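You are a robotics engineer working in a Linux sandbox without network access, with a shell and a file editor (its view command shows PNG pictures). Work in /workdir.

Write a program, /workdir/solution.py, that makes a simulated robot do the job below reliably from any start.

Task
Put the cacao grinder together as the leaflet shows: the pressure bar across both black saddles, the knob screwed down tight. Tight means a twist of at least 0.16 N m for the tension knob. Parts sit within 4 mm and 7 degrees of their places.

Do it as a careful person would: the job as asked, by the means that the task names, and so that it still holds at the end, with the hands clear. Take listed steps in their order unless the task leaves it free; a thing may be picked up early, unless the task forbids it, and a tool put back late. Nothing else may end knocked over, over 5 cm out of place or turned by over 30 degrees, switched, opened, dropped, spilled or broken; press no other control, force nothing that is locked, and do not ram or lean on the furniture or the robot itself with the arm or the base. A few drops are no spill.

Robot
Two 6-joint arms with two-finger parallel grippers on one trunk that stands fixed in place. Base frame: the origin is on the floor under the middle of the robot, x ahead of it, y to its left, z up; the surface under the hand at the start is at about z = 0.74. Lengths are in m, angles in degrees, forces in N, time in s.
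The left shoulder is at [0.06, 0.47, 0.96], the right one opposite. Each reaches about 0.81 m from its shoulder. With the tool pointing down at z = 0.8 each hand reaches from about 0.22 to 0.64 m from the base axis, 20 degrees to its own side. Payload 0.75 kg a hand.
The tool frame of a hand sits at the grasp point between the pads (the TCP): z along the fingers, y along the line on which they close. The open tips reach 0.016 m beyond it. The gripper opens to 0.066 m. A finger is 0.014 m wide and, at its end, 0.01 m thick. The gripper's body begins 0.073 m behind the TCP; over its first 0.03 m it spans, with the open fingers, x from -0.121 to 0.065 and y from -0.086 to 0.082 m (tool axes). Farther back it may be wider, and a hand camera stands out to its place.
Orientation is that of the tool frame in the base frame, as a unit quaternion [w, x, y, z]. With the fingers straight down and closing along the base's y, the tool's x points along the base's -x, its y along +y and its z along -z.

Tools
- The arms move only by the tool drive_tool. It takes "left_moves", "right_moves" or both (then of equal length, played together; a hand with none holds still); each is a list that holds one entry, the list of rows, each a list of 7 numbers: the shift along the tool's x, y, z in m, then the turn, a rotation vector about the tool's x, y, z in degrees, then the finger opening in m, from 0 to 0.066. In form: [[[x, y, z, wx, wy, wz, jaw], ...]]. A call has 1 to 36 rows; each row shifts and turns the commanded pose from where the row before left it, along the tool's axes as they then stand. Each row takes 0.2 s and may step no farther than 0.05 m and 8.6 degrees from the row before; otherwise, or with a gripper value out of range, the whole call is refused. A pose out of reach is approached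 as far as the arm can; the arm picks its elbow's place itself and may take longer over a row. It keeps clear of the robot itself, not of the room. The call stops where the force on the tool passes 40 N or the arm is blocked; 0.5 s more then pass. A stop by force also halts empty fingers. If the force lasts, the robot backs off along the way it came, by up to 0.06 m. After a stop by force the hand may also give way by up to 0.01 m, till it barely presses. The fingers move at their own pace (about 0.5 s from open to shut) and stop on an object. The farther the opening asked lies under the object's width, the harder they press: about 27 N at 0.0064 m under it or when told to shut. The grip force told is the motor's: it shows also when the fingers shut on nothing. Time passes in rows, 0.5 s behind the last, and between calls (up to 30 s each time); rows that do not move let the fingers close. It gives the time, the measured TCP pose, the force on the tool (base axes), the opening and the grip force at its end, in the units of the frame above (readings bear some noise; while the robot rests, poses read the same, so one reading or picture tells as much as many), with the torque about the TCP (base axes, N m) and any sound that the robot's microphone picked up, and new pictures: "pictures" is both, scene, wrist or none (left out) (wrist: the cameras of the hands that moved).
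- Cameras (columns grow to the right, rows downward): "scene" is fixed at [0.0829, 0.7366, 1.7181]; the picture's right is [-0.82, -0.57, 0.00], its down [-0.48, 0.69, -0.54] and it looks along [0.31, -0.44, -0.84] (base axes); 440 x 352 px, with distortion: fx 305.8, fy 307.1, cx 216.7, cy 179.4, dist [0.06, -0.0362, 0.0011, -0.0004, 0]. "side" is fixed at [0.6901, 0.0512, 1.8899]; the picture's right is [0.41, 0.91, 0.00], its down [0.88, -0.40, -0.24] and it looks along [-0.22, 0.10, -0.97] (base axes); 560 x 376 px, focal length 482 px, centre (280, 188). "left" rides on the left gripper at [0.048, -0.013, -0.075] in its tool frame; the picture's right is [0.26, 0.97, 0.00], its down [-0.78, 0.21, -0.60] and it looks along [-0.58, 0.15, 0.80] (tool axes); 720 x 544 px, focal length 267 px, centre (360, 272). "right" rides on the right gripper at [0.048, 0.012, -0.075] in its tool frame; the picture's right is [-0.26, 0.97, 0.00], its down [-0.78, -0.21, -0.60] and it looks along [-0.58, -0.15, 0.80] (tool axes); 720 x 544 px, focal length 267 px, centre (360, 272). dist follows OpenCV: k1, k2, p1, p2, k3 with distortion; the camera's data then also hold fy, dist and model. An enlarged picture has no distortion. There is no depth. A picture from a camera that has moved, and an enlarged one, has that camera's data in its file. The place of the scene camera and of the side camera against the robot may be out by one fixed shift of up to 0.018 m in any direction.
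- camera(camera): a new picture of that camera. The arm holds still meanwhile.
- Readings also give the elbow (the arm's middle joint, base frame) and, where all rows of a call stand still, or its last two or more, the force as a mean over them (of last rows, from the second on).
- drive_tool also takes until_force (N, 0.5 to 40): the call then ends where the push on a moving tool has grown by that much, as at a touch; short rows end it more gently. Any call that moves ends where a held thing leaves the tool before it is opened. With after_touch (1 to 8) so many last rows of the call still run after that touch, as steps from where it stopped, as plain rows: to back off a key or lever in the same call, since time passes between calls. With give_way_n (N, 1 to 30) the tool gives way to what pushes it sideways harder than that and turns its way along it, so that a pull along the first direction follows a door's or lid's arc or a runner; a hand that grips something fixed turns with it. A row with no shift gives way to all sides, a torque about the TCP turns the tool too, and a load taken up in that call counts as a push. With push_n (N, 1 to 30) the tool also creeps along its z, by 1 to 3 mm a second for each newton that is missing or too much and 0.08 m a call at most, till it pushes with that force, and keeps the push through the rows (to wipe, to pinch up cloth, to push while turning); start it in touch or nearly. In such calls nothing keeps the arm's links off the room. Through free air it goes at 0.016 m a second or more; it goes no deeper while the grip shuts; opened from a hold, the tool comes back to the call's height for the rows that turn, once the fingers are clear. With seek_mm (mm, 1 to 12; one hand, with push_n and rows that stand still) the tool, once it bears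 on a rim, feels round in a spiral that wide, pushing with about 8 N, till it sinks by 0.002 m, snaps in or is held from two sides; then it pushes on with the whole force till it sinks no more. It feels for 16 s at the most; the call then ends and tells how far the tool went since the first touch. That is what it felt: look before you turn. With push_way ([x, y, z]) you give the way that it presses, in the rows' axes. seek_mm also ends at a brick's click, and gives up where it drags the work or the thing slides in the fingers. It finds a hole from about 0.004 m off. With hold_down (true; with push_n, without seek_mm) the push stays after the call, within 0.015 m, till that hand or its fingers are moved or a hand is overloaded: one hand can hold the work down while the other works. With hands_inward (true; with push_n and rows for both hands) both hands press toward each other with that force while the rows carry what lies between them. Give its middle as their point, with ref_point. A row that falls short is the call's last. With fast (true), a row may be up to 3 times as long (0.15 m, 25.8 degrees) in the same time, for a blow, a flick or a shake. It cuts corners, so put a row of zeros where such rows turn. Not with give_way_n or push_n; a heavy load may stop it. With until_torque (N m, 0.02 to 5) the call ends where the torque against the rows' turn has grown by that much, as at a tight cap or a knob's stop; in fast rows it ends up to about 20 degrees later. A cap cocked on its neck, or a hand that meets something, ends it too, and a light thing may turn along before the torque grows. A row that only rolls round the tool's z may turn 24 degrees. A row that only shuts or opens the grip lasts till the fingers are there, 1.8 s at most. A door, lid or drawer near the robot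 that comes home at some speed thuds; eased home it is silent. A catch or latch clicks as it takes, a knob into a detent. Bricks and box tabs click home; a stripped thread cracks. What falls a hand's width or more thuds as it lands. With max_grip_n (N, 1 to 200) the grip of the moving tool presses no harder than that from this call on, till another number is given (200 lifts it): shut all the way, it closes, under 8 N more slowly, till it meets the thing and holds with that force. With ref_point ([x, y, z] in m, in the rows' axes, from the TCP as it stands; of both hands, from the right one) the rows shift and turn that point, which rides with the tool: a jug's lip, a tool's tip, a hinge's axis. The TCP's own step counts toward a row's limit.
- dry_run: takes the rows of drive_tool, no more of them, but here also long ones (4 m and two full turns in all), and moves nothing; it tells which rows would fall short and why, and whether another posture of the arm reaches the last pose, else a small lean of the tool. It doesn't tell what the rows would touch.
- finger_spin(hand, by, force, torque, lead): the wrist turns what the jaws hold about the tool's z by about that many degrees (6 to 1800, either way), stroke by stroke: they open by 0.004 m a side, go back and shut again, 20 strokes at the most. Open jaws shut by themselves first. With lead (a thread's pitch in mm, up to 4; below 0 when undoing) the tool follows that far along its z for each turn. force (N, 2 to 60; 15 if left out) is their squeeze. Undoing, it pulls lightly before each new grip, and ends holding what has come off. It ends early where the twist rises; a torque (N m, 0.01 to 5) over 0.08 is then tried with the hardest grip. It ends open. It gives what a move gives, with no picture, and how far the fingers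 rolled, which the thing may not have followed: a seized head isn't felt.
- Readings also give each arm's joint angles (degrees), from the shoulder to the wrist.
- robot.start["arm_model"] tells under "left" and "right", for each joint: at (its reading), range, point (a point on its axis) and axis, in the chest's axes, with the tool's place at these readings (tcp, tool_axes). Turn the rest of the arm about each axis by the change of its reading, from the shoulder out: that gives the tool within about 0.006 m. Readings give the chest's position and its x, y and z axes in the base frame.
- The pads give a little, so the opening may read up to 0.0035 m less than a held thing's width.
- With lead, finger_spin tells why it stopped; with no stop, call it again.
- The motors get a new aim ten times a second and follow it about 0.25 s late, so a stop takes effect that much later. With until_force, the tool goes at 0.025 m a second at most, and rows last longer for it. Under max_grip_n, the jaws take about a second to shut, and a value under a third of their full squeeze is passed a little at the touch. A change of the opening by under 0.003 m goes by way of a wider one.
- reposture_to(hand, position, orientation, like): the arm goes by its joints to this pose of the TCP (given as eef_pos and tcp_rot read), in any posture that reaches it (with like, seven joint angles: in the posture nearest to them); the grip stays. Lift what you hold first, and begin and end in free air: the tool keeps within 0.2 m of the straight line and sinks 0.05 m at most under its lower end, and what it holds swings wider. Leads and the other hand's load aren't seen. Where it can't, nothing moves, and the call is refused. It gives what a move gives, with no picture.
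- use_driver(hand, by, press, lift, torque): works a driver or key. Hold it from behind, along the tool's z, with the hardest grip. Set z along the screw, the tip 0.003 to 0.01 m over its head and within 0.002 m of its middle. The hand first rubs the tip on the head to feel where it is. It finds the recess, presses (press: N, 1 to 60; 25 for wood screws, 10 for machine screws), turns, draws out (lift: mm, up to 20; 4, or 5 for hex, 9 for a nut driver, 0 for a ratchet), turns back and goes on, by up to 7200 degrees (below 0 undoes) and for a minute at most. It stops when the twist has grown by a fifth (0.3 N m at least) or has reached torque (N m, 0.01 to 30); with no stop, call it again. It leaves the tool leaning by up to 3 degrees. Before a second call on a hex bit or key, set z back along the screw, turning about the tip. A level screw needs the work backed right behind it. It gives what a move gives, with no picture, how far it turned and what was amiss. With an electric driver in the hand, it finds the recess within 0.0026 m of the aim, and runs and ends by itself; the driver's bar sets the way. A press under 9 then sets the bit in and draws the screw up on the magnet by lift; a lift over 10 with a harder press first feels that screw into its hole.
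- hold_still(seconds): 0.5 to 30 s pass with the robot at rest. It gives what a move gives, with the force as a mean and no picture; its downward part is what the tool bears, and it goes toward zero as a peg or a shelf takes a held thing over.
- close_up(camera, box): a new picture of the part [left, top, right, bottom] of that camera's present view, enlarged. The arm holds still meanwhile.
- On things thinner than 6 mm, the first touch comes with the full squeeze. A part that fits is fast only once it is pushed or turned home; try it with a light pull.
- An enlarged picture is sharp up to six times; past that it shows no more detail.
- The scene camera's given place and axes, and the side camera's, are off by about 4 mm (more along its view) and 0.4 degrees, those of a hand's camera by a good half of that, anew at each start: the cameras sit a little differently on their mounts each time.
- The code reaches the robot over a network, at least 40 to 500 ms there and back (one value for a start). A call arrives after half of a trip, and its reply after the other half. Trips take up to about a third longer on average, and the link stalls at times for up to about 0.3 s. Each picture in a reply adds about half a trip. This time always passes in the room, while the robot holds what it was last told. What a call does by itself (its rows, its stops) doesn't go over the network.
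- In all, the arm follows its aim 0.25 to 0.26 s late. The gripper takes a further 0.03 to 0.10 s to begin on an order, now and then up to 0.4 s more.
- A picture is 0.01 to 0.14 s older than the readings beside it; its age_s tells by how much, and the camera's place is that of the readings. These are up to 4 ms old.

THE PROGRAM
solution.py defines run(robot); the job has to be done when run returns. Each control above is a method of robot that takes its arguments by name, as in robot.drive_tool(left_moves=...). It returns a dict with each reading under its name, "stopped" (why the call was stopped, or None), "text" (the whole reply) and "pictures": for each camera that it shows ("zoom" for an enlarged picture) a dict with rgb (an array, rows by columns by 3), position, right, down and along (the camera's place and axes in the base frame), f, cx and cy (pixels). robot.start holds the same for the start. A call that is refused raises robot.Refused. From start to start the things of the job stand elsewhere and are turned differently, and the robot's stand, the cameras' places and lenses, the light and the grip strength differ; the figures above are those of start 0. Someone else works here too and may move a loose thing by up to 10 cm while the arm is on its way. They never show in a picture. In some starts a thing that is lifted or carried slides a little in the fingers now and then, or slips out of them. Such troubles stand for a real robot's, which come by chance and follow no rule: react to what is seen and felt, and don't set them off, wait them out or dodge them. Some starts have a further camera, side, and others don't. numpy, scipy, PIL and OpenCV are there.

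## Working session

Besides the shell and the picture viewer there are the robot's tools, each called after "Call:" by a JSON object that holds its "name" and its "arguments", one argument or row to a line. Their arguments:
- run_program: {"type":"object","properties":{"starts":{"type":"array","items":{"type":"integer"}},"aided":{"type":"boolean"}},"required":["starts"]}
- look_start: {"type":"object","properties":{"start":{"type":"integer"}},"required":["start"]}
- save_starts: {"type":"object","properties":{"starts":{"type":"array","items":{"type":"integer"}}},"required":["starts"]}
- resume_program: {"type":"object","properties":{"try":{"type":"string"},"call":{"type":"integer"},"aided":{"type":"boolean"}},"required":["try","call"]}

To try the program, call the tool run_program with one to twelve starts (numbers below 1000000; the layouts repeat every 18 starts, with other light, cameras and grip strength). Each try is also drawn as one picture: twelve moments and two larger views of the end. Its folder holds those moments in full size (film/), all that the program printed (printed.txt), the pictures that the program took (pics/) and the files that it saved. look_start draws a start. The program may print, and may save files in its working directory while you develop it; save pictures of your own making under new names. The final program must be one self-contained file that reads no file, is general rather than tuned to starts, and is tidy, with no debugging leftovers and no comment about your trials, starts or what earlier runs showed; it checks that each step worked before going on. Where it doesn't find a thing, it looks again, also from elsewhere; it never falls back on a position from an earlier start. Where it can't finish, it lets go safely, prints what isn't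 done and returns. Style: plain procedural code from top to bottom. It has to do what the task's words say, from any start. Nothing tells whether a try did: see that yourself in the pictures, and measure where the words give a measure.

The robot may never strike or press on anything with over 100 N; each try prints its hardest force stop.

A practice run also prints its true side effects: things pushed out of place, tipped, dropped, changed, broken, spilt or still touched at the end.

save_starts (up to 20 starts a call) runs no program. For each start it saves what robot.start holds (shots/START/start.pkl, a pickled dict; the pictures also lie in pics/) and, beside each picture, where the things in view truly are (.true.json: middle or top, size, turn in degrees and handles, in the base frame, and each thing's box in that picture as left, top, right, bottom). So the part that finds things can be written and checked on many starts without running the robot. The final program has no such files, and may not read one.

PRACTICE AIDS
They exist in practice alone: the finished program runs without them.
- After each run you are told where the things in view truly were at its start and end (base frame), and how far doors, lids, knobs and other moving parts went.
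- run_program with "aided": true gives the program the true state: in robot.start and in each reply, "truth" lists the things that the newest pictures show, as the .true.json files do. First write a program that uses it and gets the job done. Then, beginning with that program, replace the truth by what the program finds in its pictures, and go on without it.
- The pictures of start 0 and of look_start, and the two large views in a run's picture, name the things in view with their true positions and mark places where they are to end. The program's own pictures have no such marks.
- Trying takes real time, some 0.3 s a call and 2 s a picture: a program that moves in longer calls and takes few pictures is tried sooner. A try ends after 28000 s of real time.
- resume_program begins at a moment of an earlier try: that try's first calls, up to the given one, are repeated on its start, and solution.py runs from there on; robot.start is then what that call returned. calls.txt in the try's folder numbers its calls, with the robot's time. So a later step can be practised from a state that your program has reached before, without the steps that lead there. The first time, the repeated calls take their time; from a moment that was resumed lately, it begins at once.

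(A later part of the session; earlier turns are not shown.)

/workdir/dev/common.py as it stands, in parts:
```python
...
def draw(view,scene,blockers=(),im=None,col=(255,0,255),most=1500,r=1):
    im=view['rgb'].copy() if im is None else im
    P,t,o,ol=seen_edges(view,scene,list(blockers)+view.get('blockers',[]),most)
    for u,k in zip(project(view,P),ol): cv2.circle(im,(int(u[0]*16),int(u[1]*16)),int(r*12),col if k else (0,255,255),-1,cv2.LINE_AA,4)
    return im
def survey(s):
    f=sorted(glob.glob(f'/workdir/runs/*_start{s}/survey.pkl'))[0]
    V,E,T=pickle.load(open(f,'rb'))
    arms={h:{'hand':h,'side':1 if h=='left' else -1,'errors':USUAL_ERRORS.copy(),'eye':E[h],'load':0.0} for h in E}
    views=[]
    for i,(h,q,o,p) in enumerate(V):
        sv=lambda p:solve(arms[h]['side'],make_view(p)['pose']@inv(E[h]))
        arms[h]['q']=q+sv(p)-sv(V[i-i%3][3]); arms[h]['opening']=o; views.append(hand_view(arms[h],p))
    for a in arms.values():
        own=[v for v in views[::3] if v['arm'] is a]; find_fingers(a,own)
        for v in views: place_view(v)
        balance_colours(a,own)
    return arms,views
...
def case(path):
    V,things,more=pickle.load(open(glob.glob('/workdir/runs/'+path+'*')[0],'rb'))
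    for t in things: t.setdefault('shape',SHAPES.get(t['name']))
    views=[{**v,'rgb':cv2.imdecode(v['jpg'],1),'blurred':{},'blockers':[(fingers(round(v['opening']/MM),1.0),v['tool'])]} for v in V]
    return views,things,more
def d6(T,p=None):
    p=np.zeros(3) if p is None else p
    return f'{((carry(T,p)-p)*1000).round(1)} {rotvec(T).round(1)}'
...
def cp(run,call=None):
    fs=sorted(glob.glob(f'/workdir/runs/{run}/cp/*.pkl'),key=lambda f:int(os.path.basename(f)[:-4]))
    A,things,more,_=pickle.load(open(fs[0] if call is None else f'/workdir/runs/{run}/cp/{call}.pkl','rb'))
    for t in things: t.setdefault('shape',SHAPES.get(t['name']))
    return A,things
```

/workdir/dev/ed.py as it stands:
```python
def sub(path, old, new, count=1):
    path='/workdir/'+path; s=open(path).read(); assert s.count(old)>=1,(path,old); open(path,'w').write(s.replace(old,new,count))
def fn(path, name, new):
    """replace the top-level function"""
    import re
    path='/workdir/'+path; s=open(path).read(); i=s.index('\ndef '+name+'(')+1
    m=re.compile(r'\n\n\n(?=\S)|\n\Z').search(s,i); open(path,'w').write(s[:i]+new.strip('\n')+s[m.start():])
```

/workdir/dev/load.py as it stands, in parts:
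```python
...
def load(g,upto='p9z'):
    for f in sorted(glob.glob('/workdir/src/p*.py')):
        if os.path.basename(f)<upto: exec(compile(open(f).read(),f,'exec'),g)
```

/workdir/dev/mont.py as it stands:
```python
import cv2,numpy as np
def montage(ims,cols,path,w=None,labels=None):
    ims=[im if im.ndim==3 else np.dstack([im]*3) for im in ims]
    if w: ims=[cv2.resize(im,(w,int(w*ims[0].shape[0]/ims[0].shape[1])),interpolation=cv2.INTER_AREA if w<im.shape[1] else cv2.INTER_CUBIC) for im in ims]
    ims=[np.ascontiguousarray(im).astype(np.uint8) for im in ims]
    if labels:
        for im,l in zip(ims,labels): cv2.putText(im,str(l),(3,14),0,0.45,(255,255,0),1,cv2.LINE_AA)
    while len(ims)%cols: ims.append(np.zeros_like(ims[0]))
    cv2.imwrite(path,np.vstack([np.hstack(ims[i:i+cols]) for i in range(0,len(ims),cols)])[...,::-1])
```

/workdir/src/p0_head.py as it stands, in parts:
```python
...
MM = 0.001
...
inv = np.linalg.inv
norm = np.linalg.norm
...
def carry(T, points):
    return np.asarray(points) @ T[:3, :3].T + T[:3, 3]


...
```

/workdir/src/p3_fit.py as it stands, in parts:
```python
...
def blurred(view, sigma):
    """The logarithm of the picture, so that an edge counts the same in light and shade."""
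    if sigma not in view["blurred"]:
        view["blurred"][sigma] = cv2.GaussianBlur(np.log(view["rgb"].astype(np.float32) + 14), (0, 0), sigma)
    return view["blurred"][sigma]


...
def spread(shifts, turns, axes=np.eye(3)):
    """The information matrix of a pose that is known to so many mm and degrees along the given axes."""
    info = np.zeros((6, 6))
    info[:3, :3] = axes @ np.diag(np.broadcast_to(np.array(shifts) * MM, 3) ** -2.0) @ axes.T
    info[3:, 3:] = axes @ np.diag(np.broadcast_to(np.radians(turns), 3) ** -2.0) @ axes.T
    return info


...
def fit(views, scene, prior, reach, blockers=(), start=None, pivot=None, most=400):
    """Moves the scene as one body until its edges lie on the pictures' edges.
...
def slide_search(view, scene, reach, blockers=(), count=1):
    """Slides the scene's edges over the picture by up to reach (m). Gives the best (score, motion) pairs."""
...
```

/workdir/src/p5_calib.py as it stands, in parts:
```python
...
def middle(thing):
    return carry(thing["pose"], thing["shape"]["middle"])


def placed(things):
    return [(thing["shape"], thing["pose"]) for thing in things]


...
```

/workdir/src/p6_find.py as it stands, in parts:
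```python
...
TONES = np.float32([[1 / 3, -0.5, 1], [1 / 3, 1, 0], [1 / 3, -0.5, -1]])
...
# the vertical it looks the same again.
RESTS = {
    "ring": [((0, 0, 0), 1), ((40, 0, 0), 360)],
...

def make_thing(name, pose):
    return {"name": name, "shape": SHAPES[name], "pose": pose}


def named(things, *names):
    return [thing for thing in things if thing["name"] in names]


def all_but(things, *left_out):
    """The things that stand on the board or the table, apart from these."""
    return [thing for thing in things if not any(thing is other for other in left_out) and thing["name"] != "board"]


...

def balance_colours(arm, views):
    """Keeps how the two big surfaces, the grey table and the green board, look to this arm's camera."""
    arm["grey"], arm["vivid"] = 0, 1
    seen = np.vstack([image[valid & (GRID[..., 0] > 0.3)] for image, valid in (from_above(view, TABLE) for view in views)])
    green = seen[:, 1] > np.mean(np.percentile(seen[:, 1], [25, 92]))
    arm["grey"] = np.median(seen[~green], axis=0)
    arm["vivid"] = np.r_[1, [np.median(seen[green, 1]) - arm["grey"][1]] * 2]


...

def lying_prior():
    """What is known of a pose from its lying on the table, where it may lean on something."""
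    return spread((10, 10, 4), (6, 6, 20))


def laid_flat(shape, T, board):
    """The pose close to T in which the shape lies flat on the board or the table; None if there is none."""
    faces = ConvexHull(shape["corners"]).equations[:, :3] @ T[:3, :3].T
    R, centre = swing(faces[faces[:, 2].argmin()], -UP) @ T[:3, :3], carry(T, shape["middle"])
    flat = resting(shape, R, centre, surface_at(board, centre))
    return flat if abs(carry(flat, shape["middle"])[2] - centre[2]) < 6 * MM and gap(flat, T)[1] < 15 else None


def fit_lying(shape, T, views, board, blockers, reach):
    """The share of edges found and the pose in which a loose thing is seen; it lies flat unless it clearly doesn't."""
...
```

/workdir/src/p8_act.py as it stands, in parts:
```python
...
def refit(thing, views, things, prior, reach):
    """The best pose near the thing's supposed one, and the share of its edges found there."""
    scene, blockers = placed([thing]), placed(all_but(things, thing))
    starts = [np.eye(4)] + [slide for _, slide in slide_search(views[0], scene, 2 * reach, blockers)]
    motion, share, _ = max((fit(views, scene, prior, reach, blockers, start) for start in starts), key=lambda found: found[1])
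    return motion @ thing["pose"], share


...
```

View /tmp/a.png

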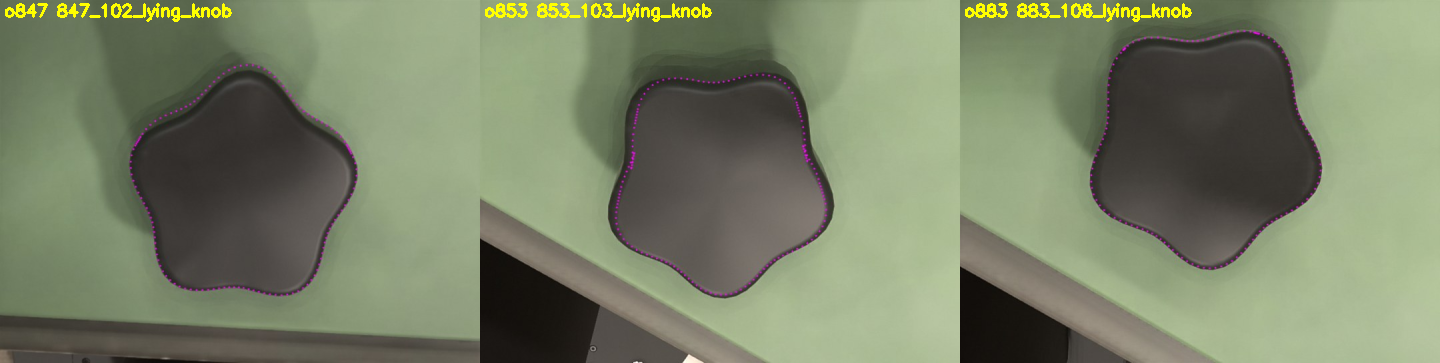

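```bash
cd /workdir && python - <<'EOF'
s=open('/workdir/src/p6_find.py').read()
for n in ('lying_prior','laid_flat'):
    i=s.index('\ndef '+n+'(')+1; print(s[i:s.index('\n\n\n',i)]); print()
print(s[s.index('RESTS = {')-200:s.index('def make_thing')])
EOF
cat > dev/l9.py <<'EOF'
from common import *
def fit_lying2(shape, T, views, board, blockers, reach):
    def tried(pose, prior, bonus):
        starts = [np.eye(4)] + [slide for _, slide in slide_search(views[0], [(shape, pose)], 2 * reach, blockers)]
        fits = [fit(views, [(shape, pose)], prior, reach, blockers, start) for start in starts]
        return [(share + bonus, share, motion @ pose) for motion, share, _ in fits]
    results = tried(T, lying_prior(), 0)
    for pose in (max(results, key=lambda r: r[0])[2], T):
        flat = laid_flat(shape, pose, board)
        results += [] if flat is None else tried(flat, spread((8, 8, 1), (0.5, 0.5, 15)), 0.07)
    return max(results, key=lambda r: r[0])[1:]
F=sorted(glob.glob('/workdir/runs/0[34]*/cases/*_lying_*.pkl')); F=[f for f in F if f.split('/')[3]>='038'][int(sys.argv[1])::2]
for f in F:
    views,things,more=case(f[len('/workdir/runs/'):]); x=things[more['index']]; b=named(things,'board')[0]; B=placed(all_but(things,x))
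    s1,T1=fit_lying(x['shape'],x['pose'],views,b,B,5*MM); s2,T2=fit_lying2(x['shape'],x['pose'],views,b,B,5*MM); m=x['shape']['middle']
    if norm(carry(T1,m)-carry(T2,m))>1*MM or s2<0.5 and x['name'] not in('runner','spring'): print(f[14:-4].replace('/cases',''),round(s1,2),d6(T1@inv(x['pose']),middle(x)),'->',round(s2,2),d6(T2@inv(x['pose']),middle(x)),flush=True)
print(len(F))
EOF
cd dev; (timeout 560 python l9.py 0 > /tmp/l0.txt &  timeout 560 python l9.py 1 > /tmp/l1.txt; wait); sort /tmp/l0.txt /tmp/l1.txt | cut -c1-170
```

```text
def lying_prior():
    """What is known of a pose from its lying on the table, where it may lean on something."""
    return spread((10, 10, 4), (6, 6, 20))

def laid_flat(shape, T, board):
    """The pose close to T in which the shape lies flat on the board or the table; None if there is none."""
    faces = ConvexHull(shape["corners"]).equations[:, :3] @ T[:3, :3].T
    R, centre = swing(faces[faces[:, 2].argmin()], -UP) @ T[:3, :3], carry(T, shape["middle"])
    flat = resting(shape, R, centre, surface_at(board, centre))
    return flat if abs(carry(flat, shape["middle"])[2] - centre[2]) < 6 * MM and gap(flat, T)[1] < 15 else None

 3, -0.5, 1], [1 / 3, 1, 0], [1 / 3, -0.5, -1]])
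# The ways in which each kind of thing can lie: its tilt (a rotation vector), and after how many degrees about
# the vertical it looks the same again.
RESTS = {
    "ring": [((0, 0, 0), 1), ((40, 0, 0), 360)],
    "seat": [((0, 0, 0), 1), ((40, 0, 0), 360)],
    "spring": [((0, 0, 0), 1), ((90, 0, 0), 180)],
    "knob": [((0, 0, 0), 72), ((180, 0, 0), 72), ((60, 0, 0), 360)],
    "runner": [((0, 90, 0), 180), ((25, 0, 0), 360)],
    "saddle": [((0, 0, 0), 180), ((180, 0, 0), 180), ((90, 0, 0), 360), ((0, 18, 0), 360), ((0, 90, 0), 360)],
    "scraper": [((85, 0, 0), 360), ((0, 0, 0), 180), ((180, 0, 0), 180), ((0, 88, 0), 360), ((97, 0, 0), 360)],
    "bar": [((0, 0, 0), 180), ((90, 0, 0), 180)],
    "cradle": [((0, 0, 0), 180)], "drum": [((0, 0, 0), 1)], "base": [((0, 0, 0), 90)],
    "holder": [((0, 0, 0), 180)], "rest": [((0, 0, 0), 180)],
}



038_start19/644_lying_bar 0.45 [-10.5  -8.2  -0.4] [ 0.2 -0.2 -2.1] -> 0.45 [-10.5  -8.2  -0.4] [ 0.2 -0.2 -2.1]
038_start19/648_lying_bar 0.32 [-0.3  3.3 -1.7] [ 0.3 -0.3 -0. ] -> 0.32 [-0.3  3.3 -1.7] [ 0.3 -0.3 -0. ]
038_start25/551_lying_scraper 0.33 [-6.6 -7.5 -2. ] [6.2 4.4 9. ] -> 0.33 [-6.6 -7.5 -2. ] [6.2 4.4 9. ]
038_start25/766_lying_seat 0.74 [0.4 0.1 0.2] [ 0.1 -0.  -1.1] -> 0.76 [0.2 0.1 1.2] [ 0.1 -0.1  0.7]
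038_start26/491_lying_scraper 0.04 [-3.4  1.2 -4. ] [0.1 0.  0.6] -> 0.05 [13.  10.2 -3.5] [ 0.1  0.1 -4.4]
038_start28/163_lying_drum 0.12 [  4.8 -18.7   0.2] [0.  0.  0.7] -> 0.12 [  0.4 -17.4  -0. ] [ 0.1 -0.   1. ]
038_start29/420_lying_bar 0.47 [-0.7 -0.6  0.5] [-0.   0.   0.2] -> 0.47 [-0.7 -0.7  0.4] [-0.1  0.   0.3]
038_start29/495_lying_seat 0.47 [ 1.  -2.4 -1.6] [10.8  5.1  4.9] -> 0.47 [ 1.  -2.4 -1.6] [10.8  5.1  4.9]
038_start29/498_lying_seat 0.45 [ 0.  -0.2 -0.7] [-1.5 -2.8  7. ] -> 0.45 [ 0.  -0.2 -0.7] [-1.5 -2.8  7. ]
038_start29/507_lying_seat 0.36 [ 5.4  2.3 -1. ] [-3.7 -1.8  4.1] -> 0.36 [ 5.4  2.3 -1. ] [-3.7 -1.8  4.1]
039_start31/127_lying_seat 0.03 [ -5.7 -26.9   0.1] [ 0. -0.  0.] -> 0.03 [ -5.7 -26.9   0.1] [ 0. -0.  0.]
039_start31/496_lying_scraper 0.16 [-1.7 -5.3 -0.1] [-0.1 -0.2  5.2] -> 0.16 [-1.7 -5.3 -0.1] [-0.1 -0.2  5.2]
039_start34/763_lying_seat 0.0 [-0.2 -0.2  0. ] [ 0. -0. -0.] -> 0.0 [-0.2 -0.2  0. ] [ 0. -0. -0.]
040_start32/264_lying_runner 0.44 [ 1.3  1.4 -3.1] [-0.4  1.2  2.5] -> 0.47 [ 0.1  0.1 -0.4] [2.9 0.7 0.4]
040_start32/490_lying_scraper 0.4 [ 14.2 -18.6  -1.2] [-0.3  0.2 -0.6] -> 0.4 [ 14.2 -18.6  -1.2] [-0.3  0.2 -0.6]
040_start32/521_lying_scraper 0.11 [ 1.6  3.  -0.4] [ 2.3 -0.7 -5.9] -> 0.11 [ 1.6  3.  -0.4] [ 2.3 -0.7 -5.9]
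040_start46/096_lying_runner 0.37 [-0.8  1.2  0.4] [-0.8 -2.9 -3.3] -> 0.42 [-0.3  0.3 -0.7] [-1.2 -2.8 -1.9]
040_start46/685_lying_bar 0.21 [-4.1 -1.4  0.1] [ 0.   0.2 -0.7] -> 0.21 [-4.1 -1.4  0.1] [ 0.   0.2 -0.7]
040_start46/853_lying_knob 0.57 [-3.5  0.5 -8. ] [ 2.1 -2.4 -1.1] -> 0.81 [-0.5  2.5  1.3] [-0.  -0.1 -0.2]
040_start46/887_lying_knob 0.58 [-2.8 -1.3 -6.2] [ 5.1 -1.1 -2. ] -> 0.81 [-0.  -0.   1.4] [-0.  -0.1 -0. ]
040_start50/573_lying_scraper 0.09 [15.1 16.4  0.2] [0.1 0.1 8.7] -> 0.09 [15.1 16.4  0.2] [0.1 0.1 8.7]
184
185
```

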